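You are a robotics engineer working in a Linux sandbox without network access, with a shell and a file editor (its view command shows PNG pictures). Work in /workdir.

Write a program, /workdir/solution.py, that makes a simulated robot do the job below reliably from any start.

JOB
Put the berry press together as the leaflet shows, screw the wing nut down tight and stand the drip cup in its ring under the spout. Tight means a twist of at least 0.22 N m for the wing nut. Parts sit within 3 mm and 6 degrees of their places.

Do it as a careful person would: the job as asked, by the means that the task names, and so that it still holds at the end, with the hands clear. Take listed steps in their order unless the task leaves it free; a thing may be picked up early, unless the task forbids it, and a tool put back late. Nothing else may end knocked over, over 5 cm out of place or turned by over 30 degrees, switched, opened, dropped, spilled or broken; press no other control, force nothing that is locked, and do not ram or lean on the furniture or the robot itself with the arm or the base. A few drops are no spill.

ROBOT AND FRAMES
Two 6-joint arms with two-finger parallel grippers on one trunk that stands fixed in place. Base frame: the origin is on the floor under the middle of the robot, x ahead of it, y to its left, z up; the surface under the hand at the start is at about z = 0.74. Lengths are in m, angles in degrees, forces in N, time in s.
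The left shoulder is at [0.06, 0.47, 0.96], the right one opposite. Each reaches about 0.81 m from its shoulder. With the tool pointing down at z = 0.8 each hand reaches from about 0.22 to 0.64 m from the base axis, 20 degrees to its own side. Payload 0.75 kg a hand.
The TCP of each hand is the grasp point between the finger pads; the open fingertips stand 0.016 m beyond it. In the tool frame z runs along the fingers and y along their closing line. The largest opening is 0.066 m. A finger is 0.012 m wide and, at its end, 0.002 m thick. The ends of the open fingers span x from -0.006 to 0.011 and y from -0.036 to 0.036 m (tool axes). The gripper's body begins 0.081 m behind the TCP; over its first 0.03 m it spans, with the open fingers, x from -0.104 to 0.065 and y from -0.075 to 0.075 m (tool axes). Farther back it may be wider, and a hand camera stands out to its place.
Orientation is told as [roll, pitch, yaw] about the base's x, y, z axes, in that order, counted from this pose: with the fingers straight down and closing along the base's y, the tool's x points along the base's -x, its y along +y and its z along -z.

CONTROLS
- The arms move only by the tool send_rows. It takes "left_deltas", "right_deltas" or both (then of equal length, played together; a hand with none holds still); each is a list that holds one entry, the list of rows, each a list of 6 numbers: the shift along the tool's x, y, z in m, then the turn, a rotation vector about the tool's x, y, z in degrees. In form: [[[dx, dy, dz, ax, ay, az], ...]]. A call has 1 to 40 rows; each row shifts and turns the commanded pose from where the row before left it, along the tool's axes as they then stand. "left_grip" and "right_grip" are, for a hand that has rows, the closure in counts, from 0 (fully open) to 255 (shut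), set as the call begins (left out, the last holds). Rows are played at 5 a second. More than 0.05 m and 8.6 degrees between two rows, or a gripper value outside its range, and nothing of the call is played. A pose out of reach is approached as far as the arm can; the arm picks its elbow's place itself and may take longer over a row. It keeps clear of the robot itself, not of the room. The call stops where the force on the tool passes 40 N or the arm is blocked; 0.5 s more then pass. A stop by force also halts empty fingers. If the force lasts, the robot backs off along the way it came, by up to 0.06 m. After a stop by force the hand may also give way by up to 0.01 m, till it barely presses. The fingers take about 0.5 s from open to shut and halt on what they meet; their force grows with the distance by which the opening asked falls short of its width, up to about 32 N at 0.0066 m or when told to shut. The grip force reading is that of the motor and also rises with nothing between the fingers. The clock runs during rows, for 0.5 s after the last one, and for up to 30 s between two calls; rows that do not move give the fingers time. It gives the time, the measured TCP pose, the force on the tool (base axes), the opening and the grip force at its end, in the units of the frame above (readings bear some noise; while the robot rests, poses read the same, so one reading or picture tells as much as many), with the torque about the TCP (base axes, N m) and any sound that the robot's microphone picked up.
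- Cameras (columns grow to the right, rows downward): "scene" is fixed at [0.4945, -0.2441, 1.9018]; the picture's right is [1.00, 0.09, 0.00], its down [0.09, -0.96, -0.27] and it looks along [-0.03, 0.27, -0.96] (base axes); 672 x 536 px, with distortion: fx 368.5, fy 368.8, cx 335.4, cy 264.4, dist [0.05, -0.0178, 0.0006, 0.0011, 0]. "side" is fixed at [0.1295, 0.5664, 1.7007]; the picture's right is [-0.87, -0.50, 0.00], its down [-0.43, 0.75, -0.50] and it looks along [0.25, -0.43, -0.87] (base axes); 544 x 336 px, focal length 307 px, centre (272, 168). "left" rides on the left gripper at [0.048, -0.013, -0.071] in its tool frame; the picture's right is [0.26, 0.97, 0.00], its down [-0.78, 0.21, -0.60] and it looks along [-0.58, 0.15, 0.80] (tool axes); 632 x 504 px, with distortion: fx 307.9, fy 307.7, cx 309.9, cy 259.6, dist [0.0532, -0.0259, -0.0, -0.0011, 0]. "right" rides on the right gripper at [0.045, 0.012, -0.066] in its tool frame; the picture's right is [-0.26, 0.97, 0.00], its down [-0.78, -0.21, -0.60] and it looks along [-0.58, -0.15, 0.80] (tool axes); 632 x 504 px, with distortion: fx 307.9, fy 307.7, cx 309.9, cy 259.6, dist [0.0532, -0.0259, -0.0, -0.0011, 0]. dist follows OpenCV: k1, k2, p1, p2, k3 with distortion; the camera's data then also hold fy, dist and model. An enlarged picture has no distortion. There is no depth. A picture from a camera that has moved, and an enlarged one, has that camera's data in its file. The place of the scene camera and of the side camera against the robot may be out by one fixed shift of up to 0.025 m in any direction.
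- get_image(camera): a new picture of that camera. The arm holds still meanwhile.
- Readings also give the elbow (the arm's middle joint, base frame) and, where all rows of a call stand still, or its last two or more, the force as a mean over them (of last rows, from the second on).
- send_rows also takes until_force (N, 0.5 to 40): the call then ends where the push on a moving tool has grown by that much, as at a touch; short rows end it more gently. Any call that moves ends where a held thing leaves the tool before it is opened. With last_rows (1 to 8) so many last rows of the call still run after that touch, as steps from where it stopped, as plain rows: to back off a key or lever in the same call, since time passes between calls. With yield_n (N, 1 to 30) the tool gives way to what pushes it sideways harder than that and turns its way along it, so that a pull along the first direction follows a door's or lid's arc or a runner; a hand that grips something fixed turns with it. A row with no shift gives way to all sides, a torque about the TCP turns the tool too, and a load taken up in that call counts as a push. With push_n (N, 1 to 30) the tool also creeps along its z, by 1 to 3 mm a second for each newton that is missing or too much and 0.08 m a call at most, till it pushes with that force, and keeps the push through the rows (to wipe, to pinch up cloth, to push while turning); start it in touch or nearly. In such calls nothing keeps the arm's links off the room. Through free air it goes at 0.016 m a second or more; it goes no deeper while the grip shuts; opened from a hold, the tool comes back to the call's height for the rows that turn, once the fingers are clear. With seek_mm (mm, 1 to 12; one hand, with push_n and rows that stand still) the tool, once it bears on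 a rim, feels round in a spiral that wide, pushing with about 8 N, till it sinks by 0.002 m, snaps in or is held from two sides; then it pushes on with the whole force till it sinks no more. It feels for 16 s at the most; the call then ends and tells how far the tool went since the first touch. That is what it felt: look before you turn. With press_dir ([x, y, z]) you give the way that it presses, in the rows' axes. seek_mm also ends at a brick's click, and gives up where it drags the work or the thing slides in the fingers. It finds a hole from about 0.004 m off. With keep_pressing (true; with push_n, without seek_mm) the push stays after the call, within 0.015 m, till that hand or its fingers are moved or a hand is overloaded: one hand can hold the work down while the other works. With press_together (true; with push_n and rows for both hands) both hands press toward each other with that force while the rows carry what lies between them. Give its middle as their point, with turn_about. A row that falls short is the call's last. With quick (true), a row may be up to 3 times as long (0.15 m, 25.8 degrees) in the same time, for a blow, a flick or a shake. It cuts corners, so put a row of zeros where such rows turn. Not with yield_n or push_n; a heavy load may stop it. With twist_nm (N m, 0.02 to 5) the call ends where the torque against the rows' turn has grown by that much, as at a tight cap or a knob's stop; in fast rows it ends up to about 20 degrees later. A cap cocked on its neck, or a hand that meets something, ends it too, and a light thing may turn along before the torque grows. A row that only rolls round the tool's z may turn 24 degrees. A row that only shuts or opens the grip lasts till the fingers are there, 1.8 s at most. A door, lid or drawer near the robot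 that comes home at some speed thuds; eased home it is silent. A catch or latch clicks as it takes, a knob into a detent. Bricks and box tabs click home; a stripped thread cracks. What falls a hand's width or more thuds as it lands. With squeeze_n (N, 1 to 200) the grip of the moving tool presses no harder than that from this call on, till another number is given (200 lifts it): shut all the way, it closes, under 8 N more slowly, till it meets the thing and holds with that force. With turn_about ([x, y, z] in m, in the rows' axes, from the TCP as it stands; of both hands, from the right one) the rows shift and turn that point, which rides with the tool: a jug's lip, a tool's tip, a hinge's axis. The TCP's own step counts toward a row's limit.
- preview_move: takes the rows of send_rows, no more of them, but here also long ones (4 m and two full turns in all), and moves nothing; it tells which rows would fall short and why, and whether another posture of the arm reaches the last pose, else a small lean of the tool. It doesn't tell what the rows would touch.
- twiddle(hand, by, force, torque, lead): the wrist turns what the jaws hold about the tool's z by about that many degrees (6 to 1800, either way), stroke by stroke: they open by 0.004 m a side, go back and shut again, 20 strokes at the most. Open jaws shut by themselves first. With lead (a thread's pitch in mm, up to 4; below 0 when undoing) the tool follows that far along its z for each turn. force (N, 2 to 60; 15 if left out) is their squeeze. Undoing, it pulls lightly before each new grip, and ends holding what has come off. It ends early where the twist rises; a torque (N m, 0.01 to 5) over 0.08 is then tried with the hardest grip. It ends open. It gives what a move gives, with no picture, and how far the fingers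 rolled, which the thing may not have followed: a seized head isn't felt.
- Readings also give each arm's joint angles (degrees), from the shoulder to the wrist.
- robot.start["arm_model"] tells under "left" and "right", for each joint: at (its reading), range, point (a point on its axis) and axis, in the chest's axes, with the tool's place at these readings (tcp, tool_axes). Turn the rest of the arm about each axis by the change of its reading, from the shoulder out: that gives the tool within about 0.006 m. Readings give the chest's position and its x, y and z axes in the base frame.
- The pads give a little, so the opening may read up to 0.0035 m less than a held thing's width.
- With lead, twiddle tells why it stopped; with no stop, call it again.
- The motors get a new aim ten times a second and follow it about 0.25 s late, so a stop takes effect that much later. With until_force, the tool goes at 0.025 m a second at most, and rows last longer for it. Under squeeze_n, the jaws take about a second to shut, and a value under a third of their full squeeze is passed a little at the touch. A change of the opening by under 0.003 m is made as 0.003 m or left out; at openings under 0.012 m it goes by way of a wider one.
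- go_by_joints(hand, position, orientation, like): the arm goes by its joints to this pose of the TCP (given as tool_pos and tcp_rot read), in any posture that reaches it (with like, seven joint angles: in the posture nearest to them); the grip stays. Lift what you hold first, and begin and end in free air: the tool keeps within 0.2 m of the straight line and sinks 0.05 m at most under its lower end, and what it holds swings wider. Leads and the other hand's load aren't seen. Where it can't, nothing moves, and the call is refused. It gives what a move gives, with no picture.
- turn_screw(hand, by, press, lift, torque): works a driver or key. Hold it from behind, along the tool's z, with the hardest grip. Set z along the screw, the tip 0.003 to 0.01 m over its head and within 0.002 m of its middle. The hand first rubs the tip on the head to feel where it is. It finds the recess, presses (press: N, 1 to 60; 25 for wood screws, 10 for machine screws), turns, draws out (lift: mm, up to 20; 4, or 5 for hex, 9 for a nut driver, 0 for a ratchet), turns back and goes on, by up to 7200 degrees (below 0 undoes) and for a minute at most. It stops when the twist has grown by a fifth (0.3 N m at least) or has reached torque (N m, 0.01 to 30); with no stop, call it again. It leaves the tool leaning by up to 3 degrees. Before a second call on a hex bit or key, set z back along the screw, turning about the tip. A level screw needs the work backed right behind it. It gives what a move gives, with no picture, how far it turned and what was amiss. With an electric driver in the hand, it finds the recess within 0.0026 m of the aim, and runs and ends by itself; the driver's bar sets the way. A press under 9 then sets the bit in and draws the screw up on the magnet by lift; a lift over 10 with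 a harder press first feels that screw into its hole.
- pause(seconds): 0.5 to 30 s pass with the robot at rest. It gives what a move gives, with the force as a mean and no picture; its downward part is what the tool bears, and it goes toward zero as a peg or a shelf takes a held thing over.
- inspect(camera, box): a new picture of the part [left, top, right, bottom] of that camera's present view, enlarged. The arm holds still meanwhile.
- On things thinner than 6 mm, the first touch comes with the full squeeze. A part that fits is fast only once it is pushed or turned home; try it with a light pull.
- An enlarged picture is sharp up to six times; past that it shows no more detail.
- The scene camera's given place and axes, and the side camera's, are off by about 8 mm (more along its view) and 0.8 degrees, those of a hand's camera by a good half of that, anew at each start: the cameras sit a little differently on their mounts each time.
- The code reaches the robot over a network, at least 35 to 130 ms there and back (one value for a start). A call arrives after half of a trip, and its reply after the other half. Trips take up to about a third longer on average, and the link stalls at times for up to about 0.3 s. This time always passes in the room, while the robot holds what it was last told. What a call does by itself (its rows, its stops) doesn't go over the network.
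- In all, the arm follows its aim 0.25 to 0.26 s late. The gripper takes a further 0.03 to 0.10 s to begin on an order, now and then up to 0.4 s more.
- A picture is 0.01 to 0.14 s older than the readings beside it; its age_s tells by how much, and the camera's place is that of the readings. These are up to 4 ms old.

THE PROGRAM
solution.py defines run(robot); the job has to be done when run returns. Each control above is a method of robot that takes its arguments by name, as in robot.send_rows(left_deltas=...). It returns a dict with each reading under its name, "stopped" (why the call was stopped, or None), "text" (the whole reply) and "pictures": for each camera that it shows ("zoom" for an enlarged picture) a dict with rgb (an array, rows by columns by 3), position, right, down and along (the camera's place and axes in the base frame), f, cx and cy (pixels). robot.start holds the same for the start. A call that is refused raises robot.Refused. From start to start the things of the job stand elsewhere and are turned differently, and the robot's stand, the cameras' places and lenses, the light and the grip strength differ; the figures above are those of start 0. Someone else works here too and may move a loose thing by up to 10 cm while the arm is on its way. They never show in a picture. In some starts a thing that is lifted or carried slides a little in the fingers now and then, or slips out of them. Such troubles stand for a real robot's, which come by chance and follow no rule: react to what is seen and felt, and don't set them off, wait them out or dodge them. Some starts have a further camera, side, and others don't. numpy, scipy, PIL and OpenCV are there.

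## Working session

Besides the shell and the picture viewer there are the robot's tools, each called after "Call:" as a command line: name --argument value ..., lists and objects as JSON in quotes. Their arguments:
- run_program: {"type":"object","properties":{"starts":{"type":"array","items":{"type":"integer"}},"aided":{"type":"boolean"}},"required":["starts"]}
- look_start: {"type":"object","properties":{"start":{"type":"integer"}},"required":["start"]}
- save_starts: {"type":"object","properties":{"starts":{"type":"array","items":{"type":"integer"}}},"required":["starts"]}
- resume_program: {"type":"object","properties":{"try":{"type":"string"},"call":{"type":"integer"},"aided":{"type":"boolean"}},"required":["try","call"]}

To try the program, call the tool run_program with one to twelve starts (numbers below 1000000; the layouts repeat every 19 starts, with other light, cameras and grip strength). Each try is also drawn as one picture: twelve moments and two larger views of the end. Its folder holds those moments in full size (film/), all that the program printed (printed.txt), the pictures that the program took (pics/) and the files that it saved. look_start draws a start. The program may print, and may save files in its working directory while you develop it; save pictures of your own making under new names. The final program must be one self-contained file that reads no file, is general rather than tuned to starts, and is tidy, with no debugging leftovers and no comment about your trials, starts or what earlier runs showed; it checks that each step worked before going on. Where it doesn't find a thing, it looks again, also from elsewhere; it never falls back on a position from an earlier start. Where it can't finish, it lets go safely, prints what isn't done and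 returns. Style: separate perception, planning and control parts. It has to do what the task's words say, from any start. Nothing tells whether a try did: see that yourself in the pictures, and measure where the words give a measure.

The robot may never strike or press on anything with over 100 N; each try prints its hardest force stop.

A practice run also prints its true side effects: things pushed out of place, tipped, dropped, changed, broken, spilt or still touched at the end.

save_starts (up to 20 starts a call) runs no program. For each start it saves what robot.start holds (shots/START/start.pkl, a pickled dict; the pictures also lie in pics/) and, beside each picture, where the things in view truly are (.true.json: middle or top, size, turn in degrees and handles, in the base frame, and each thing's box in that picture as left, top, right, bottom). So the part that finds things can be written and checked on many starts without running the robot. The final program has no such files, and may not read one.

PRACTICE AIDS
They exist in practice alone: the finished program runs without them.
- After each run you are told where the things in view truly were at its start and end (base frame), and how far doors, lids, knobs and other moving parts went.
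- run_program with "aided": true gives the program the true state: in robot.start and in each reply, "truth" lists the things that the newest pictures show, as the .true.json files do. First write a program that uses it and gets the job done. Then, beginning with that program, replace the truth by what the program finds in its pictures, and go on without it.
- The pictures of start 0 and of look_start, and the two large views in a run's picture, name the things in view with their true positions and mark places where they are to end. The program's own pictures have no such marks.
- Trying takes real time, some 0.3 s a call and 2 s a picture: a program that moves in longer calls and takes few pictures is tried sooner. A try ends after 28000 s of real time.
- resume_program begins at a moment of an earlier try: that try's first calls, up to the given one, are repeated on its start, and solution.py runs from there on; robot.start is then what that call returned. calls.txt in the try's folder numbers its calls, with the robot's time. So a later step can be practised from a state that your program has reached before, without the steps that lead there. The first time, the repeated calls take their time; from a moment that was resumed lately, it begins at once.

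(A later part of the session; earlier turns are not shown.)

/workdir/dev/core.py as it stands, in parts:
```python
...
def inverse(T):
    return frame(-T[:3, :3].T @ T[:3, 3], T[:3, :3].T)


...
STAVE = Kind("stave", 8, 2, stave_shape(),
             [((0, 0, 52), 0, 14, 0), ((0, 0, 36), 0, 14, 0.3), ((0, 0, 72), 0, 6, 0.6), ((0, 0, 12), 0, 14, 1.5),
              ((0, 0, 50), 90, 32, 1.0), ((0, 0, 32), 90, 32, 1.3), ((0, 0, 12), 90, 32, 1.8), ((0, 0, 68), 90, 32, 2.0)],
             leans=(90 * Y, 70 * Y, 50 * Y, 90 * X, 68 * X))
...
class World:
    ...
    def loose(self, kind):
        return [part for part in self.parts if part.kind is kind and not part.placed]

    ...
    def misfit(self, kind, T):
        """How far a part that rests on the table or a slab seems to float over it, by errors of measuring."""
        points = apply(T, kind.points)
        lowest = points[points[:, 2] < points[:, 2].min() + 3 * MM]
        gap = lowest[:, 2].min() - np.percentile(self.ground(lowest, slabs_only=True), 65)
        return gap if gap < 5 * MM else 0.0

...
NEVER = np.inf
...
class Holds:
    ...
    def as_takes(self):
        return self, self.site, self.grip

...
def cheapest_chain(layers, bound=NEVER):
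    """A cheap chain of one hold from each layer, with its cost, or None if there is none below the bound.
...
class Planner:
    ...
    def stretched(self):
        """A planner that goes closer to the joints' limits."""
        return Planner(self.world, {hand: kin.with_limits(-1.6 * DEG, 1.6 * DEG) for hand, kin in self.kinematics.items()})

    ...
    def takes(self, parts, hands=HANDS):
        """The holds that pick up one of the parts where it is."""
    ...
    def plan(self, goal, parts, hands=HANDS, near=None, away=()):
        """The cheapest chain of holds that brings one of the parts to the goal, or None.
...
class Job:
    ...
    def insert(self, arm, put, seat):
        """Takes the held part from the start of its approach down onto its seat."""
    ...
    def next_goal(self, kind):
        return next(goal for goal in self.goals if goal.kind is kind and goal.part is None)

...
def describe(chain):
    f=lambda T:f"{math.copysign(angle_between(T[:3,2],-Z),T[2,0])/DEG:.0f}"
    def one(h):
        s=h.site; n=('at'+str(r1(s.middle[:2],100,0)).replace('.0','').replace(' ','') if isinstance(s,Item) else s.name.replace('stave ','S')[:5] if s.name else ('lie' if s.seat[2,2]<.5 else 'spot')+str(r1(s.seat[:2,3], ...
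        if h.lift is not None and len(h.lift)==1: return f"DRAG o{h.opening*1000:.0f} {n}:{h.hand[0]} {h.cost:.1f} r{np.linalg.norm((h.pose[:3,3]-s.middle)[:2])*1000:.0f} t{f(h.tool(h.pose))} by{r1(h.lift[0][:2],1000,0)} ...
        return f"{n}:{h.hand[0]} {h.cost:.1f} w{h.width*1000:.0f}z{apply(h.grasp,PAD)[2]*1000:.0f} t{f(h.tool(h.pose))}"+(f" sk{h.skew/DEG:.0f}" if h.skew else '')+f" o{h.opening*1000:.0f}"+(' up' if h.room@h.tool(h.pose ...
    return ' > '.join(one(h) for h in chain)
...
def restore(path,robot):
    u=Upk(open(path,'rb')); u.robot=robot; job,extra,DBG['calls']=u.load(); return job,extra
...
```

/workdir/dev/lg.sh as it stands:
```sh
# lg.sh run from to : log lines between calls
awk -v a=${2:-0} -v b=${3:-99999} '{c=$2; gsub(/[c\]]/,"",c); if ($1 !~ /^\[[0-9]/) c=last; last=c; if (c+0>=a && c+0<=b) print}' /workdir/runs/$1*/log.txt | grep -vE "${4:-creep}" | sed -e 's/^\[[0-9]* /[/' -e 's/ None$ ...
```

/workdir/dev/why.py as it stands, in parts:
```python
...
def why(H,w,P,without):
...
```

```bash
cd /workdir; cat runs/030_start40/printed.txt; grep -nE "=====|TROUBLE|#####|DOUBT" runs/030_start40/log.txt | cut -c1-220 | head -80
```

```text
sieve disc: the sieve disc is not where it was
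stave 4: no stave can be brought to its place
stave 4: no stave can be brought to its place
stave 4: no stave can be brought to its place
Giving up: stave 4 did not work out
Not done: stave 4, hoop, press plate, lower spacer block, upper spacer block, thrust washer, wing nut, drip cup, tightening the wing nut
24:[117 c38] ##### sieve disc
25:[117 c38] ===== at[33,-15]:l 0.8 w26z15 t-30 o48 > sieve:l 0.5 w26z15 t-30 o41
32:[127 c46] TROUBLE sieve disc the sieve disc is not where it was
35:[160 c61] ===== at[43,-15]:r 0.7 w26z15 t45 o48 > sieve:r 1.1 w26z15 t45 o41
79:[230 c115] ##### stave 2
80:[230 c115] ===== at[30,24]:l 0.1 w14z52 t15 o36 > S2:l 1.2 w14z52 t15 o29
105:[270 c149] ##### stave 8
106:[270 c149] ===== at[63,23]:l 0.3 w14z52 t-22 o36 > S8:l 0.2 w14z52 t-22 o29
131:[304 c181] ##### stave 5
132:[304 c181] ===== at[36,56]:l 0.1 w14z52 t15 o36 > S5:l 0.1 w14z52 t15 o29
154:[334 c212] ##### stave 6
155:[334 c212] ===== at[46,61]:l 0.1 w14z52 t15 o36 > S6:l 0.1 w14z52 t15 o29
181:[364 c243] ##### stave 3
182:[364 c243] ===== at[35,43]:l 0.1 w14z52 t15 o36 > S3:l 0.1 w14z52 t15 o29
209:[393 c275] ##### stave 1
210:[393 c275] ===== at[34,50]:l 0.1 w14z52 t15 o36 > S1:l 0.1 w14z52 t15 o29
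236:[427 c307] ##### stave 7
237:[432 c307] ===== at[65,5]:l 3.0 w6z72 t-45 sk-13 o34 > S7:l 1.4 w6z72 t-45 o21
263:[470 c338] ##### stave 4
264:[479 c338] ===== at[39,24]:l 3.4 w14z12 t8 sk-26 o35 > spot[30,-11]:l 3.1 w14z12 t-60 o29 > spot[30,-11]:l 0.2 w14z52 t23 o29 > S4:l 0.1 w14z52 t22 o29
267:[510 c341] ===== at[49,41]:l 0.0 w12z9 t10 o34 > spot[68,61]:l 0.0 w12z9 t5 o27 > spot[68,61]:l 0.0 w12z9 t5 o27 > hoop:l 0.0 w12z9 t5 o27
285:[558 c368] TROUBLE stave 4 no stave can be brought to its place
288:[597 c383] ===== at[39,24]:l 3.0 w14z12 t8 sk-26 o35 > spot[45,51]:l 2.9 w14z12 t-60 o29 up > spot[45,51]:l 0.1 w14z52 t15 o29 > S4:l 0.1 w14z52 t15 o29
292:[623 c386] TROUBLE stave 4 no stave can be brought to its place
295:[659 c401] ===== at[39,24]:l 3.0 w14z12 t8 sk-26 o35 > spot[45,51]:l 2.9 w14z12 t-60 o29 up > spot[45,51]:l 0.1 w14z52 t15 o29 > S4:l 0.1 w14z52 t15 o29
298:[689 c404] TROUBLE stave 4 no stave can be brought to its place
```

```bash
cd /workdir; bash dev/lg.sh 030_start40 338 420; ls runs/030_start40 | head -80 | tr '\n' ' '; cat dev/why.py; cat dev/remos.py
```

```text
[c338] press 0.75 0.1 [-0.5, -2.4, -0.2]mm [-0.1, 0.2, -0.3]deg [0.15, 0.28, 0.21]
[c338] seated 0.88 0.9 0.56 [-0.1, -0.2, 0.7]mm [-0.1, 0.3, -0.0]deg
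[c338] ##### stave 4
[c338] ===== at[39,24]:l 3.4 w14z12 t8 sk-26 o35 > spot[30,-11]:l 3.1 w14z12 t-60 o29 > spot[30,-11]:l 0.2 w14z52 t23 o29 > S4:l 0.1 w14z52 t22 o29
[c341] see stave 1.0 0.95 [0.1, 0.9, 1.6]mm [5.6, -1.6, 0.7]deg
[c341] ===== at[49,41]:l 0.0 w12z9 t10 o34 > spot[68,61]:l 0.0 w12z9 t5 o27 > spot[68,61]:l 0.0 w12z9 t5 o27 > hoop:l 0.0 w12z9 t5 o27
[c344] see hoop 0.9 0.38 [1.6, -3.0, -0.8]mm [0.8, 2.3, 0.1]deg
[c344] chain at[49,40]:l 0.0 w12z9 t7 o34 > spot[68,61]:l 0.0 w12z9 t5 o27 > spot[68,61]:l 0.0 w12z9 t5 o27 > hoop:l 0.0 w12z9 t5 o27
[c347] see hoop 0.9 0.36 [-0.0, 0.2, -0.3]mm [0.0, 0.6, 0.1]deg
[c350] at part [-0.1, -2.2, 0.1]
[c352] closed [11.5, 12.0]
[c358] held 0 0.75 0.72 [0.1, -0.2, 0.4]mm [-1.7, -1.8, 0.2]deg [0.11, 0.11, 0.29]
[c358] slip [0.4, 0.9, -2.4]mm [-1.7, 1.9, 0.3]deg
[c361] held 0 0.86 0.81 [0.0, -0.0, 0.1]mm [-0.1, -0.4, 0.1]deg [0.1, 0.1, 0.28]
[c362]    lower [10.2, -0.7] -0.4
[c363]    lower [6.4, -0.8] -1.4
[c364]    lower [2.6, 1.8] 4.6
[c365]    lower [-1.2, 5.5] 7.4
[c365] down [-1.4, -0.0, 4.2]mm [-0.4, 0.2, -0.4]deg
[c368] TROUBLE stave 4 no stave can be brought to its place
[c383] follow 0.8 [-0.2, -0.1, 0.0]mm [0.0, -0.0, -0.1]deg
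[c383] survey [] 16
[c383] ===== at[39,24]:l 3.0 w14z12 t8 sk-26 o35 > spot[45,51]:l 2.9 w14z12 t-60 o29 up > spot[45,51]:l 0.1 w14z52 t15 o29 > S4:l 0.1 w14z52 t15 o29
[c384]   miss left [-2.5, -14.8, -1.7] [3.3, -0.9, 0.5, -3.0, 0.1, 1.9] [-3.5, 0.8, -1.1, 3.1, 0.3, -1.9] [-33.0, 9.0, 105.0, 12.0, 61.0, 71.0]
[c386] see stave 1.0 0.95 [1.6, -0.5, 0.9]mm [3.4, -2.1, 0.6]deg
[c386] TROUBLE stave 4 no stave can be brought to its place
[c401] follow 0.81 [-0.2, -0.1, 0.0]mm [0.0, -0.0, -0.1]deg
[c401] survey [] 16
[c401] ===== at[39,24]:l 3.0 w14z12 t8 sk-26 o35 > spot[45,51]:l 2.9 w14z12 t-60 o29 up > spot[45,51]:l 0.1 w14z52 t15 o29 > S4:l 0.1 w14z52 t15 o29
[c404] see stave 1.0 0.94 [1.7, -0.3, 0.8]mm [4.0, -1.9, 0.6]deg
[c404] TROUBLE stave 4 no stave can be brought to its place
[c406] cpu 202.278192084 MB 327.3046875
calls.txt ck0038_ready.pkl ck0081_sieve_disc.pkl ck0137_stave_2.pkl ck0168_stave_8.pkl ck0200_stave_5.pkl ck0231_stave_6.pkl ck0262_stave_3.pkl ck0295_stave_1.pkl ck0326_stave_7.pkl ck0361_None.pkl film film.png k0043_part.pkl k0046_part.pkl k0064_part.pkl k0067_part.pkl k0078_look.pkl k0081_look.pkl k0121_part.pkl k0124_part.pkl k0134_look.pkl k0137_look.pkl k0152_part.pkl k0155_part.pkl k0165_look.pkl k0168_look.pkl k0184_part.pkl k0187_part.pkl k0197_look.pkl k0200_look.pkl k0215_part.pkl k0218_part.pkl k0228_look.pkl k0231_look.pkl k0246_part.pkl k0249_part.pkl k0259_look.pkl k0262_look.pkl k0278_part.pkl k0281_part.pkl k0292_look.pkl k0295_look.pkl k0310_part.pkl k0313_part.pkl k0323_look.pkl k0326_look.pkl k0341_part.pkl k0344_part.pkl k0347_part.pkl k0358_look.pkl k0361_look.pkl k0386_part.pkl k0404_part.pkl log.txt pics printed.txt s001.jpg s002.jpg s003.jpg s004.jpg s005.jpg s006.jpg s007.jpg s008.jpg s009.jpg s010.jpg s011.jpg s012.jpg s013.jpg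 s014.jpg s015.jpg s016.jpg s017.jpg s018.jpg s019.jpg s020.jpg s021.jpg s022.jpg s023.jpg import sys; sys.path.insert(0,'dev')
from plan import *
import collections
def upto(s,name):
    w=load(s); P=Planner(w,KIN)
    for g in itertools.chain(*leaflet_goals(w.press)):
        if g.name.startswith(name): return w,P,g
        q=min((q for q in w.parts if q.kind is g.kind and not q.placed),key=lambda q:min(np.linalg.norm(q.middle-k.shoulder) for k in KIN.values())); q.T=g.seat; q.placed=True; g.part=q
def why(H,w,P,without):
    c=collections.Counter(); best={}
    for n in range(len(H.cost)):
        h=H.confirm(n)
        if h.cost<NEVER: key=(h.hand,'ok')
        else:
            pts,r=arm_at(KIN[h.hand],[h.tool(h.pose)],h.width+9*MM); worst=(clearance(pts,r,[])[0],'table')
            for it in P.obstacles(without):
                d=it.distance(pts[0])-r
                if d.min()<worst[0]: worst=(d.min(),(it.kind.name if it.kind else 'press' if it.shape is PRESS_BULK else 'fix')+' ball '+str(np.round(apply(inverse(h.tool(h.pose)),pts[0][d.argmin()])*1000).astype(int).tolist()))
            key=(h.hand,worst[1].split(' ball')[0] if worst[0]<.002 else 'way')
            if key not in best or worst[0]>best[key][0]: best[key]=(round(worst[0]*1000,1),worst[1],round(angle_between(h.tool(h.pose)[:3,2],-Z)/DEG))
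        c[key]+=1
    print('  ',{k:(v,best.get(k)) for k,v in c.items()})
if __name__=='__main__':
  for s,name in eval(sys.argv[1]):
    w,P,g=upto(s,name); parts=[q for q in w.parts if q.kind is g.kind and not q.placed]
    print(s,name,[r1(q.middle,1,3) for q in parts],[[round(float(np.linalg.norm((q.middle-k.shoulder)[:2])),3) for k in KIN.values()] for q in parts], round(heading(parts[0].T)/DEG))
    why(P.takes(parts),w,P,parts); why(P.puts([g],P.obstacles(parts)),w,P,parts)
# rebuilds the overhead pictures of a run from its saved pictures
import sys,glob,json; sys.path.insert(0,'dev')
from det import *
def pic(f):
    d=json.load(open(f[:-3]+'json')); d['rgb']=cv2.imread(f)[:,:,::-1].copy()
    for k in ('position','right','down','along'): d[k]=np.array(d[k])
    return d
def mosaics(run):
    fs=sorted(glob.glob(glob.glob(f'runs/{run}*')[0]+'/pics/*.png'),key=lambda f:int(os.path.basename(f).split('_')[0]))
    for i,f in enumerate(fs):
        if f.endswith('scene.png') and not os.path.basename(f).startswith('000_'):
            t=list(itertools.takewhile(lambda g:g.endswith('zoom.png'),fs[i+1:]))
            yield f,(lambda f=f,t=t:overhead_picture(pic(f),[pic(g) for g in t]))
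```

```bash
cd /workdir; cat dev/sn.py dev/m.py; grep -n "snap" runs/030_start40/log.txt | head -3; ls runs/030_start40/s*.jpg | tail -12; ls runs/030_start40/pics | tail -40 | tr '\n' ' '; sed -n 1,200p dev/dbg.py
```

```text
# sn.py run from to [cols] [scale]: montage of the snaps between two calls (numbers read from log order)
import sys,glob,os,subprocess
d=glob.glob(f'/workdir/runs/{sys.argv[1]}*')[0]; a,b=int(sys.argv[2]),int(sys.argv[3])
ks=sorted((os.path.getmtime(f),int(os.path.basename(f)[1:5])) for f in glob.glob(d+'/k0*.pkl'))
t0=min(t for t,c in ks if c>=a)-0.2; t1=min([t for t,c in ks if c>b]+[1e18])-0.2
ids=[int(os.path.basename(f)[1:4]) for f in sorted(glob.glob(d+'/s*.jpg')) if t0<=os.path.getmtime(f)<t1]
print(ids); subprocess.run(['python3','/workdir/dev/m.py',sys.argv[1],str(ids)]+sys.argv[4:])
# montage of snaps: m.py run first last [cols] [scale]
import sys,glob,cv2,numpy as np
d=glob.glob(f'/workdir/runs/{sys.argv[1]}*')[0]
ids=eval(sys.argv[2]); cols=int(sys.argv[3]) if len(sys.argv)>3 else 3; k=float(sys.argv[4]) if len(sys.argv)>4 else 1
ims=[cv2.imread(f'{d}/s{i:03d}.jpg') for i in ids]; ims=[i for i in ims if i is not None]
W,H=int(632*k),int(504*k)
def fit(i):
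    s=min(W/i.shape[1],H/i.shape[0]); i=cv2.resize(i,None,fx=s,fy=s,interpolation=cv2.INTER_AREA if s<1 else cv2.INTER_CUBIC)[:H,:W]; o=np.zeros((H,W,3),np.uint8); o[:i.shape[0],:i.shape[1]]=i; return o
ims=[fit(i) for i in ims]; ims+=[ims[0]*0]*(-len(ims)%cols)
cv2.imwrite('/tmp/v.jpg',np.vstack([np.hstack(ims[i:i+cols]) for i in range(0,len(ims),cols)]),[1,90])
runs/030_start40/s048.jpg
runs/030_start40/s049.jpg
runs/030_start40/s050.jpg
runs/030_start40/s051.jpg
runs/030_start40/s052.jpg
runs/030_start40/s053.jpg
runs/030_start40/s054.jpg
runs/030_start40/s055.jpg
runs/030_start40/s056.jpg
runs/030_start40/s057.jpg
runs/030_start40/s058.jpg
runs/030_start40/s059.jpg
419_zoom.json 419_zoom.png 420_zoom.json 420_zoom.png 421_zoom.json 421_zoom.png 422_zoom.json 422_zoom.png 423_zoom.json 423_zoom.png 426_left.json 426_left.png 430_scene.json 430_scene.png 431_zoom.json 431_zoom.png 432_zoom.json 432_zoom.png 433_zoom.json 433_zoom.png 434_zoom.json 434_zoom.png 435_zoom.json 435_zoom.png 436_zoom.json 436_zoom.png 437_zoom.json 437_zoom.png 438_zoom.json 438_zoom.png 439_zoom.json 439_zoom.png 440_zoom.json 440_zoom.png 441_zoom.json 441_zoom.png 442_zoom.json 442_zoom.png 445_left.json 445_left.png import pickle, time, os
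DBG=dict(n=0,t0=time.time(),truth=None,live=os.path.basename(os.getcwd())!='workdir',calls=0)
def r1(v,k=1000,d=1): return np.round(np.asarray(v,float)*k,d).tolist()
def rs(s): return f'{r1(s[:3])}mm {r1(s[3:],1/DEG)}deg'
def log(*a): print(f"[{time.time()-DBG['t0']:.0f} c{DBG['calls']}]",*a,flush=True,file=open('log.txt','a') if DBG['live'] else None)
def snap(tag,view,items,others=()):
    if not DBG['live']: return
    DBG['n']+=1; im=np.ascontiguousarray(view.raw[:,:,::-1])
    for shape,T in items:
        c=Contour(view,shape,T,others,700)
        for p,cr in zip(c.pixels,c.crease): cv2.circle(im,(int(p[0]*8),int(p[1]*8)),6,(255,255,0) if cr else (0,255,0),-1,cv2.LINE_AA,3)
    s=f"{DBG['n']} c{DBG['calls']} {tag}"; cv2.putText(im,s,(4,18),0,.6,(0,0,0),4); cv2.putText(im,s,(4,18),0,.6,(0,255,255),1)
    cv2.imwrite(f"s{DBG['n']:03d}.jpg",im,[1,85])
def keep(tag,**k):
    if DBG['live']: pickle.dump(k,open(f"k{DBG['calls']:04d}_{tag}.pkl",'wb'))
class Spy:
    def __init__(s,robot): s.r=robot; s.start=robot.start; s.Refused=robot.Refused
    def __getattr__(s,name):
        def f(**k):
            DBG['calls']+=1; r=getattr(s.r,name)(**k)
            if r.get('truth'): DBG['truth']=r['truth']
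            if name=='send_rows': DBG['r']=r
            return r
        return f
NAME={k.name:k for k in KINDS}; NAME['basket stave']=STAVE; NAME['steel hoop']=HOOP
def describe(chain):
    f=lambda T:f"{math.copysign(angle_between(T[:3,2],-Z),T[2,0])/DEG:.0f}"
    def one(h):
        s=h.site; n=('at'+str(r1(s.middle[:2],100,0)).replace('.0','').replace(' ','') if isinstance(s,Item) else s.name.replace('stave ','S')[:5] if s.name else ('lie' if s.seat[2,2]<.5 else 'spot')+str(r1(s.seat[:2,3],100,0)).replace('.0','').replace(' ',''))
        if h.lift is not None and len(h.lift)==1: return f"DRAG o{h.opening*1000:.0f} {n}:{h.hand[0]} {h.cost:.1f} r{np.linalg.norm((h.pose[:3,3]-s.middle)[:2])*1000:.0f} t{f(h.tool(h.pose))} by{r1(h.lift[0][:2],1000,0)}"
        return f"{n}:{h.hand[0]} {h.cost:.1f} w{h.width*1000:.0f}z{apply(h.grasp,PAD)[2]*1000:.0f} t{f(h.tool(h.pose))}"+(f" sk{h.skew/DEG:.0f}" if h.skew else '')+f" o{h.opening*1000:.0f}"+(' up' if h.room@h.tool(h.pose)[:3,2]>-.999 else '')
    return ' > '.join(one(h) for h in chain)
def true_of(kind,point):
    c=[t for t in DBG['truth'] or [] if NAME[t['name']] is kind]
    return min(c,key=lambda t:np.linalg.norm(point-t['centre'])) if c else None
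def check_truth(job,part,tag,T=None):
    T=part.T if T is None else T; m=apply(T,part.shape.middle); t=true_of(part.kind,m)
    if t: log('  TRUE',tag,'est-true',r1(m-t['centre']),'tilt',round(angle_between(T[:3,2],Z)/DEG,1),t['tilt'],'dyaw',round(wrap(heading(T)/DEG-t['yaw'],180),1) if part.kind.fold else '')
class Pk(pickle.Pickler):
    def persistent_id(s,o):
        if isinstance(o,Spy): return 'robot'
        if isinstance(o,(type,Shape,Kind)):
            for k in KINDS:
                if o is k.shape: return 'shape:'+k.name
            for n,v in globals().items():
                if v is o and getattr(o,'__module__',__name__)==__name__: return n
class Upk(pickle.Unpickler):
    def persistent_load(s,n): return s.robot if n=='robot' else NAME[n[6:]].shape if n.startswith('shape:') else globals()[n]
def checkpoint(job,tag='',**extra):
    if not DBG['live']: return
    with open(f"ck{DBG['calls']:04d}_{str(tag).replace(' ','_')}.pkl",'wb') as f: Pk(f).dump((job,extra,DBG['calls']))
def restore(path,robot):
    u=Upk(open(path,'rb')); u.robot=robot; job,extra,DBG['calls']=u.load(); return job,extra
def check_creep(arm,pic):
    d=step_between(arm.read_pose@arm.given_camera,camera_frame(pic))
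    DBG['pic']=pic
    if np.linalg.norm(d[:3])>.35*MM: log('  creep',rs(d))
def off(arm,seat): return rs(step_between(np.eye(4),inverse(seat)@arm.pose@inverse(arm.grasp)))
def keep_look(job,arm,v,press):
    P=arm.pose@inverse(arm.grasp); T=job.world.press if press is None else press.T
    if DBG.get('keep'): keep('look',raw=v.raw,pic={k:x for k,x in DBG['pic'].items() if k!='rgb'},T=v.T,pose=arm.pose,P=P,press=T,kind=arm.held.kind.name,truth=DBG['truth'],opening=arm.opening,tint=job.eyes.tints[arm.name])
    snap('look',v,[(PRESS,T),(arm.held.shape,P)],job.eyes.hiding(arm,[job.world.press_item,arm.held]))
```

```bash
cd /workdir; python3 dev/m.py 030_start40 "[50,51,56,57]" 2 1.2
```

```text
(no output)
```

View /tmp/v.jpg

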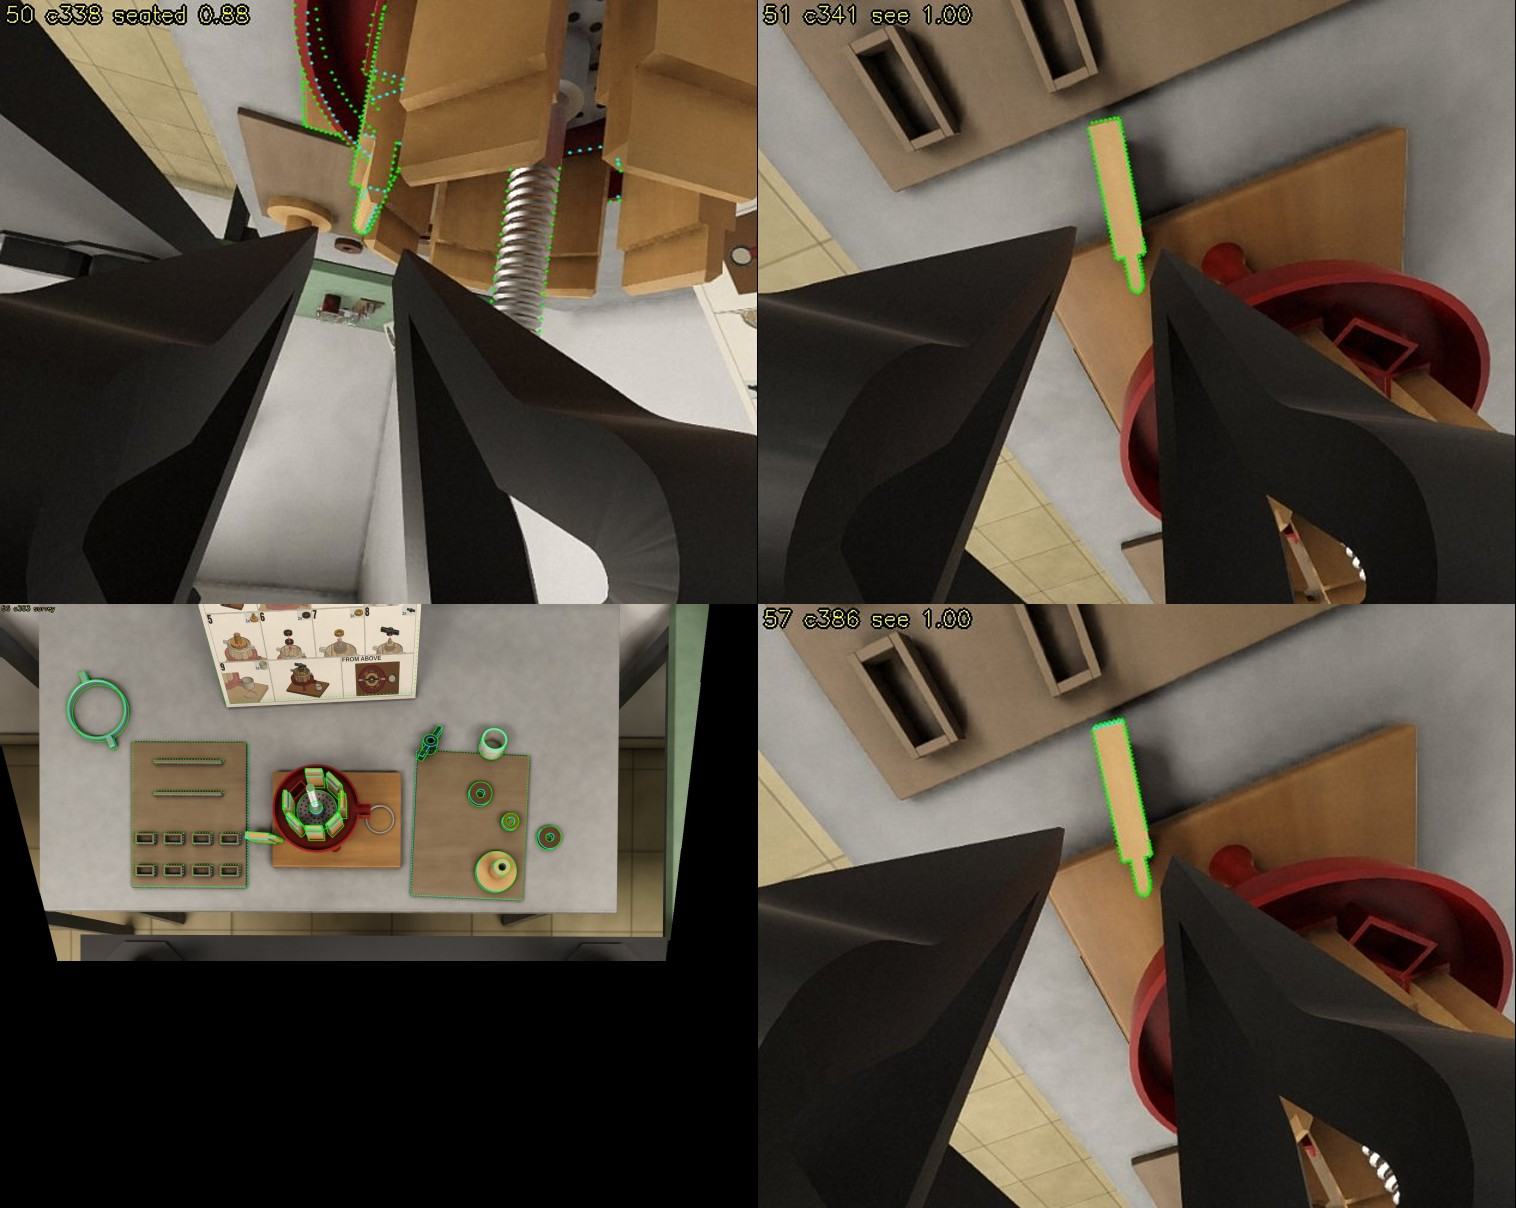

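```bash
cd /workdir; cat dev/det.py | head -30; cat dev/plan.py; cat dev/build.py; cat dev/ed.py
```

```text
import sys,time; sys.path.insert(0,'dev')
from core import *; from viz import *
NAME={k.name:k for k in KINDS}; NAME['basket stave']=STAVE; NAME['steel hoop']=HOOP
def survey(p):
    v=View(p,white_point(p['rgb'][250:750,400:1700]))
    cal=find_press(v); v.T=cal.scene; w=World(cal)
    find_fixtures(v,w); detect_all(v,w)
    return v,w
def report(s,w,truth):
    pairs=[]
    for t in truth:
        c=[q for q in w.parts if q.kind is NAME[t['name']]]
        q=min(c,key=lambda q:np.linalg.norm(q.middle-t['centre'])) if c else None
        pairs.append((t,q))
    d=np.array([q.middle-t['centre'] for t,q in pairs if q]); P=np.array([t['centre'] for t,q in pairs if q]); ok=np.linalg.norm(d-np.median(d,0),axis=1)<.02
    A=np.c_[np.ones(len(P)),P[:,:2]]; C=np.linalg.lstsq(A[ok],d[ok],rcond=None)[0]; C[:,2]=0
    out=[]
    for t,q in pairs:
        if q is None: out.append(f"MISSING {t['name']}"); continue
        e=(q.middle-t['centre']-np.r_[1,t['centre'][:2]]@C)*1000; tilt=angle_between(q.T[:3,2],Z)/DEG
        ye=wrap(heading(q.T)/DEG-t['yaw'],180) if q.kind.fold and t['tilt']<25 else 0
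        if np.linalg.norm(e)>4 or abs(tilt-t['tilt'])>6 or abs(ye)>7 or q.merit<.55: out.append(f"{t['name']}@{t['centre'][:2]} e{np.round(e)} tilt {tilt:.0f}/{t['tilt']} yaw {ye:.0f} m{q.merit:.2f}")
    print(s,len(w.fixtures),len(w.parts),'|'.join(out),flush=True)
if __name__=='__main__':
    for s in eval(sys.argv[1]):
        p,truth,wide=pickle.load(open(f'dev/mos{s}.pkl','rb')); t=time.time()
        v,w=survey(p); print(round(time.time()-t),end='s '); report(s,w,truth)
        im=draw(v,[(i.shape,i.T,(0,255,0)) for i in w.fixtures+w.parts],k=1)
        cv2.imwrite(f'dev/det{s}.png',im[100:900,100:2000])
import sys,time; sys.path.insert(0,'dev')
from det import *
st=pickle.load(open('shots/0/start.pkl','rb')); KIN={h:Kinematics(st['arm_model'][h],st['chest position']) for h in HANDS}
def load(s):
    d=pickle.load(open(f'dev/world{s}.pkl','rb')); w=World(Calibration(np.eye(4),d['press']))
    w.fixtures=[Item(sh,T) for sh,T in zip((RACK,TRAY,LEAFLET),d['fix'])]; w.parts=[Item(NAME[n].shape,T,NAME[n]) for n,T in d['parts']]
    w.note_extent(d.get('extent',np.zeros((0,2)))); return w
if __name__=='__main__':
  lim=float(sys.argv[2]) if len(sys.argv)>2 else 4
  for s in eval(sys.argv[1]):
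    w=load(s); P=Planner(w,KIN); out=[]; t=time.time(); n=0
    for step in leaflet_goals(w.press):
        for goal in P.hardest_first(step):
            for k in range(4):
                parts=[q for q in w.parts if q.kind is goal.kind and not q.placed]; t0=time.time()
                c=P.plan(goal,parts) if parts else None
                if c is None: out.append(f'  **{goal.name} NONE {[np.round(q.middle,2).tolist() for q in parts]} {time.time()-t0:.0f}s'); break
                n+=1
                if max(h.cost for h in c)>lim or len(c)>4 or time.time()-t0>8: out.append('  '+describe(c)+f' {time.time()-t0:.0f}s')
                part=c[0].site; part.T=c[1].pose
                if c[1].site is goal: part.placed=True; goal.part=part; break
    print(s,f'{time.time()-t:.0f}s moves',n,*('\n'+o for o in out),flush=True)
import glob,sys,re
src='\n\n\n'.join(open(f).read().rstrip('\n') for f in sorted(glob.glob('/workdir/src/*.py')))+'\n'
dbg=open('/workdir/dev/dbg.py').read()
open('/workdir/dev/core.py','w').write(src+'\n\n'+dbg)
if len(sys.argv)>1 and sys.argv[1]=='final':
    open('/workdir/solution.py','w').write(''.join(l for l in src.splitlines(True) if not l.rstrip().endswith('#D')))
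elif len(sys.argv)>1:
    open('/workdir/solution.py','w').write(src+'\n\n'+dbg+'\n\n'+'\n\n'.join(open(f).read() for f in sys.argv[1:] if f!='debug'))
import glob
def P(p): return p if '/' in p else glob.glob(f'/workdir/src/{p}*')[0]
def sub(p,a,b,n=1):
    p=P(p); s=open(p).read(); assert a in s,(p,a); open(p,'w').write(s.replace(a,b) if n==0 else s.replace(a,b,n))
def cut(p,a,b,new):
    p=P(p); s=open(p).read(); i=s.index(a); j=s.index(b,i+1) if b else len(s); open(p,'w').write(s[:i]+new+s[j:])
```

```bash
cd /workdir; export OMP_NUM_THREADS=1; python3 dev/build.py; cat > dev/t.py <<'E'
import sys; sys.path.insert(0,'dev')
from why import *
job,_=restore('runs/030_start40/ck0361_None.pkl',None)
w=job.world; P=job.planner
part=w.loose(STAVE)[0]; print(np.round(part.T,3), part.fresh, w.misfit(STAVE,part.T))
print(np.round(inverse(w.press)@part.T,3))
goal=job.next_goal(STAVE)
for pl in (P,P.stretched()):
    H=pl.takes([part]); why(H,w,P,[part])
    c=cheapest_chain([H.as_takes()]); print(c[1], describe(c[0]) if c[0] else None)
    ok=[h for h in H.checked.values() if h.cost<NEVER]
    for h in sorted(ok,key=lambda h:h.cost)[:10]: print('   ',describe([h]))
    c=pl.plan(goal,[part]); print(describe(c) if c else None)
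E
python3 dev/t.py
```

```text
[[ 0.987 -0.022 -0.157  0.4  ]
 [-0.143  0.294 -0.945  0.276]
 [ 0.067  0.955  0.287  0.757]
 [ 0.     0.     0.     1.   ]] True 0.0019880316663067887
[[ 0.147 -0.295  0.944 -0.155]
 [ 0.987 -0.021 -0.16  -0.037]
 [ 0.067  0.955  0.288  0.017]
 [ 0.     0.     0.     1.   ]]
   {('left', 'fix'): (29, (np.float64(0.8), 'fix ball [53, -12, -82]', 54)), ('left', 'ok'): (57, None), ('left', 'press'): (176, (np.float64(0.4), 'press ball [-24, 36, -44]', 25)), ('left', 'stave'): (353, (np.float64(0.4), 'stave ball [-11, 66, -88]', 14)), ('left', 'hoop'): (25, (np.float64(-16.8), 'hoop ball [-98, -12, -122]', 47)), ('left', 'way'): (134, (np.float64(5.0), 'press ball [9, -13, 16]', 54))}
0.19585946507895982 at[39,24]:l 0.2 w14z36 t10 o36
    at[39,24]:l 0.2 w14z36 t10 o36
    at[39,24]:l 0.3 w14z52 t25 o36
    at[39,24]:l 0.3 w14z36 t17 o36
    at[39,24]:l 0.3 w14z36 t4 o36
    at[39,24]:l 0.4 w14z36 t-17 o36
    at[39,24]:l 0.4 w14z52 t-25 o36
    at[39,24]:l 0.4 w14z36 t25 o36
    at[39,24]:l 0.4 w14z52 t32 o36
    at[39,24]:l 0.5 w14z52 t17 o36
    at[39,24]:l 0.5 w14z36 t-25 o36
None
   {('left', 'fix'): (29, (np.float64(0.8), 'fix ball [53, -12, -82]', 54)), ('left', 'ok'): (57, None), ('left', 'press'): (177, (np.float64(0.4), 'press ball [-24, 36, -44]', 25)), ('left', 'stave'): (354, (np.float64(0.4), 'stave ball [-11, 66, -88]', 14)), ('left', 'hoop'): (25, (np.float64(-16.8), 'hoop ball [-98, -12, -122]', 47)), ('left', 'way'): (134, (np.float64(5.0), 'press ball [9, -13, 16]', 54))}
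0.19585946507895982 at[39,24]:l 0.2 w14z36 t10 o36
    at[39,24]:l 0.2 w14z36 t10 o36
    at[39,24]:l 0.3 w14z52 t25 o36
    at[39,24]:l 0.3 w14z36 t17 o36
    at[39,24]:l 0.3 w14z36 t4 o36
    at[39,24]:l 0.4 w14z36 t-17 o36
    at[39,24]:l 0.4 w14z52 t-25 o36
    at[39,24]:l 0.4 w14z36 t25 o36
    at[39,24]:l 0.4 w14z52 t32 o36
    at[39,24]:l 0.5 w14z52 t17 o36
    at[39,24]:l 0.5 w14z36 t-25 o36
None
```

```bash
cd /workdir; cat runs/030_start39/printed.txt; grep -n "##### hoop" runs/030_start39/log.txt; awk '/##### hoop/{f=1} f' runs/030_start39/log.txt | grep -v creep | sed -e 's/^\[[0-9]* /[/' | cut -c1-200 | head -50
```

```text
hoop: the left arm stopped: stopped in row 6 (left hand): the held thing left the tool; the commanded pose is now the measured one
hoop: the left arm did not get there
hoop: the left arm stopped: stopped in row 9 (left hand): the held thing left the tool; the commanded pose is now the measured one
hoop: no hoop is to be found
hoop: no hoop is to be found
hoop: no hoop is to be found
Giving up: hoop did not work out
Not done: hoop, press plate, lower spacer block, upper spacer block, thrust washer, wing nut, drip cup, tightening the wing nut
287:[458 c361] ##### hoop
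[c361] ##### hoop
[c361] ===== at[58,29]:l 1.2 w12z10 t14 sk-13 o40 > hoop:l 0.1 w12z10 t15 o27
[c365] see hoop 0.77 0.32 [2.2, 3.2, 0.9]mm [0.5, -1.2, 0.6]deg
[c365] chain at[59,30]:l 1.3 w12z10 t14 sk-13 o40 > hoop:l 0.1 w12z10 t15 o27
[c368] see hoop 0.86 0.34 [0.0, -0.2, 0.2]mm [0.5, -0.4, -0.1]deg
[c371] at part [0.3, 0.6, -1.7]
[c373] closed [11.6, 12.0]
[c374] STOP time_s: 739.0
left_tool_pos: [0.5422, 0.2361, 0.8373]
left_tcp_rot: [-13.4, 9.4, -132.9]
left_contact_force: [3.6, -3.0, 0.3]
left_wrist_torque: [0.06, 0.18, 0.01]
left_width: 0.0
left_gripper_force: 17.9
left_joint angles: [30.3, 54.3, 0.0, 46.8, -11.9, 90.2, -100.4]
left_elbow: [0.3001, 0.33, 1.0871]
right_tool_pos: [0.2438, -0.6006, 1.2972]
right_tcp_rot: [1.0, -35.4, -35.8]
right_contact_force
[c374] TROUBLE hoop the left arm stopped: stopped in row 6 (left hand): the held thing left the tool; the commanded pose is now the measured one
[c377] anchor [3.8, -5.2, -0.7]mm [0.9, 0.8, -0.1]deg [0.8, 0.4, -1.7]mm [-0.1, -0.1, -0.3]deg
[c394] follow 0.8 [0.0, -0.0, 0.0]mm [0.0, -0.0, -0.0]deg
[c394] survey [] 16
[c394] ===== at[59,29]:l 0.1 w12z9 t12 o34 > hoop:l 0.0 w12z9 t10 o27
[c395]   miss left [-9.0, -20.9, -12.5] [3.8, -2.0, 0.6, -3.6, -0.3, 2.3] [-3.5, 0.7, -0.7, 3.5, 0.2, -2.3] [-31.0, 43.0, 65.0, 16.0, 73.0, 86.0]
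[c397] see hoop 0.96 0.31 [1.7, 2.8, -0.1]mm [-1.4, -0.9, 0.8]deg
[c397] chain at[59,29]:l 0.1 w12z9 t12 o34 > hoop:l 0.0 w12z9 t10 o27
[c400] see hoop 0.92 0.35 [-0.1, -0.3, -0.9]mm [-0.5, -0.8, 0.3]deg
[c403] at part [-0.1, -1.3, 1.0]
[c405] closed [11.6, 12.0]
[c408]   miss left [41.3, 51.2, -3.0] [-6.0, 0.3, -0.8, -2.7, 0.3, -1.3] [0.1, -1.0, -0.4, 0.2, -0.5, -0.9] [-35.0, 32.0, 59.0, -5.0, 83.0, -129.0]
[c408] TROUBLE hoop the left arm did not get there
[c409] STOP time_s: 801.9
left_tool_pos: [0.4508, 0.1197, 1.0264]
left_tcp_rot: [-9.1, 8.3, 67.9]
left_contact_force: [3.8, -2.7, 2.3]
left_wrist_torque: [0.18, 0.15, 0.0]
left_width: 0.0
left_gripper_force: 17.5
left_joint angles: [40.0, 26.3, 0.0, 60.1, 5.0, 82.4, 108.3]
left_elbow: [0.203, 0.3501, 1.2029]
right_tool_pos: [0.2438, -0.6006, 1.2972]
right_tcp_rot: [1.0, -35.4, -35.8]
right_contact_force: [0.6
[c409] TROUBLE hoop the left arm stopped: stopped in row 9 (left hand): the held thing left the tool; the commanded pose is now the measured one
[c412] anchor [4.0, -4.7, -1.2]mm [0.8, 1.1, 0.1]deg [0.4, 0.1, -2.7]mm [-0.4, 0.4, 0.0]deg
[c429] follow 0.76 [0.1, -0.1, 0.0]mm [0.0, -0.0, -0.0]deg
[c429] survey [] 15
[c446] follow 0.75 [0.0, -0.0, 0.0]mm [0.0, -0.0, -0.0]deg
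[c446] survey [('thrust', 0.69)] 15
```

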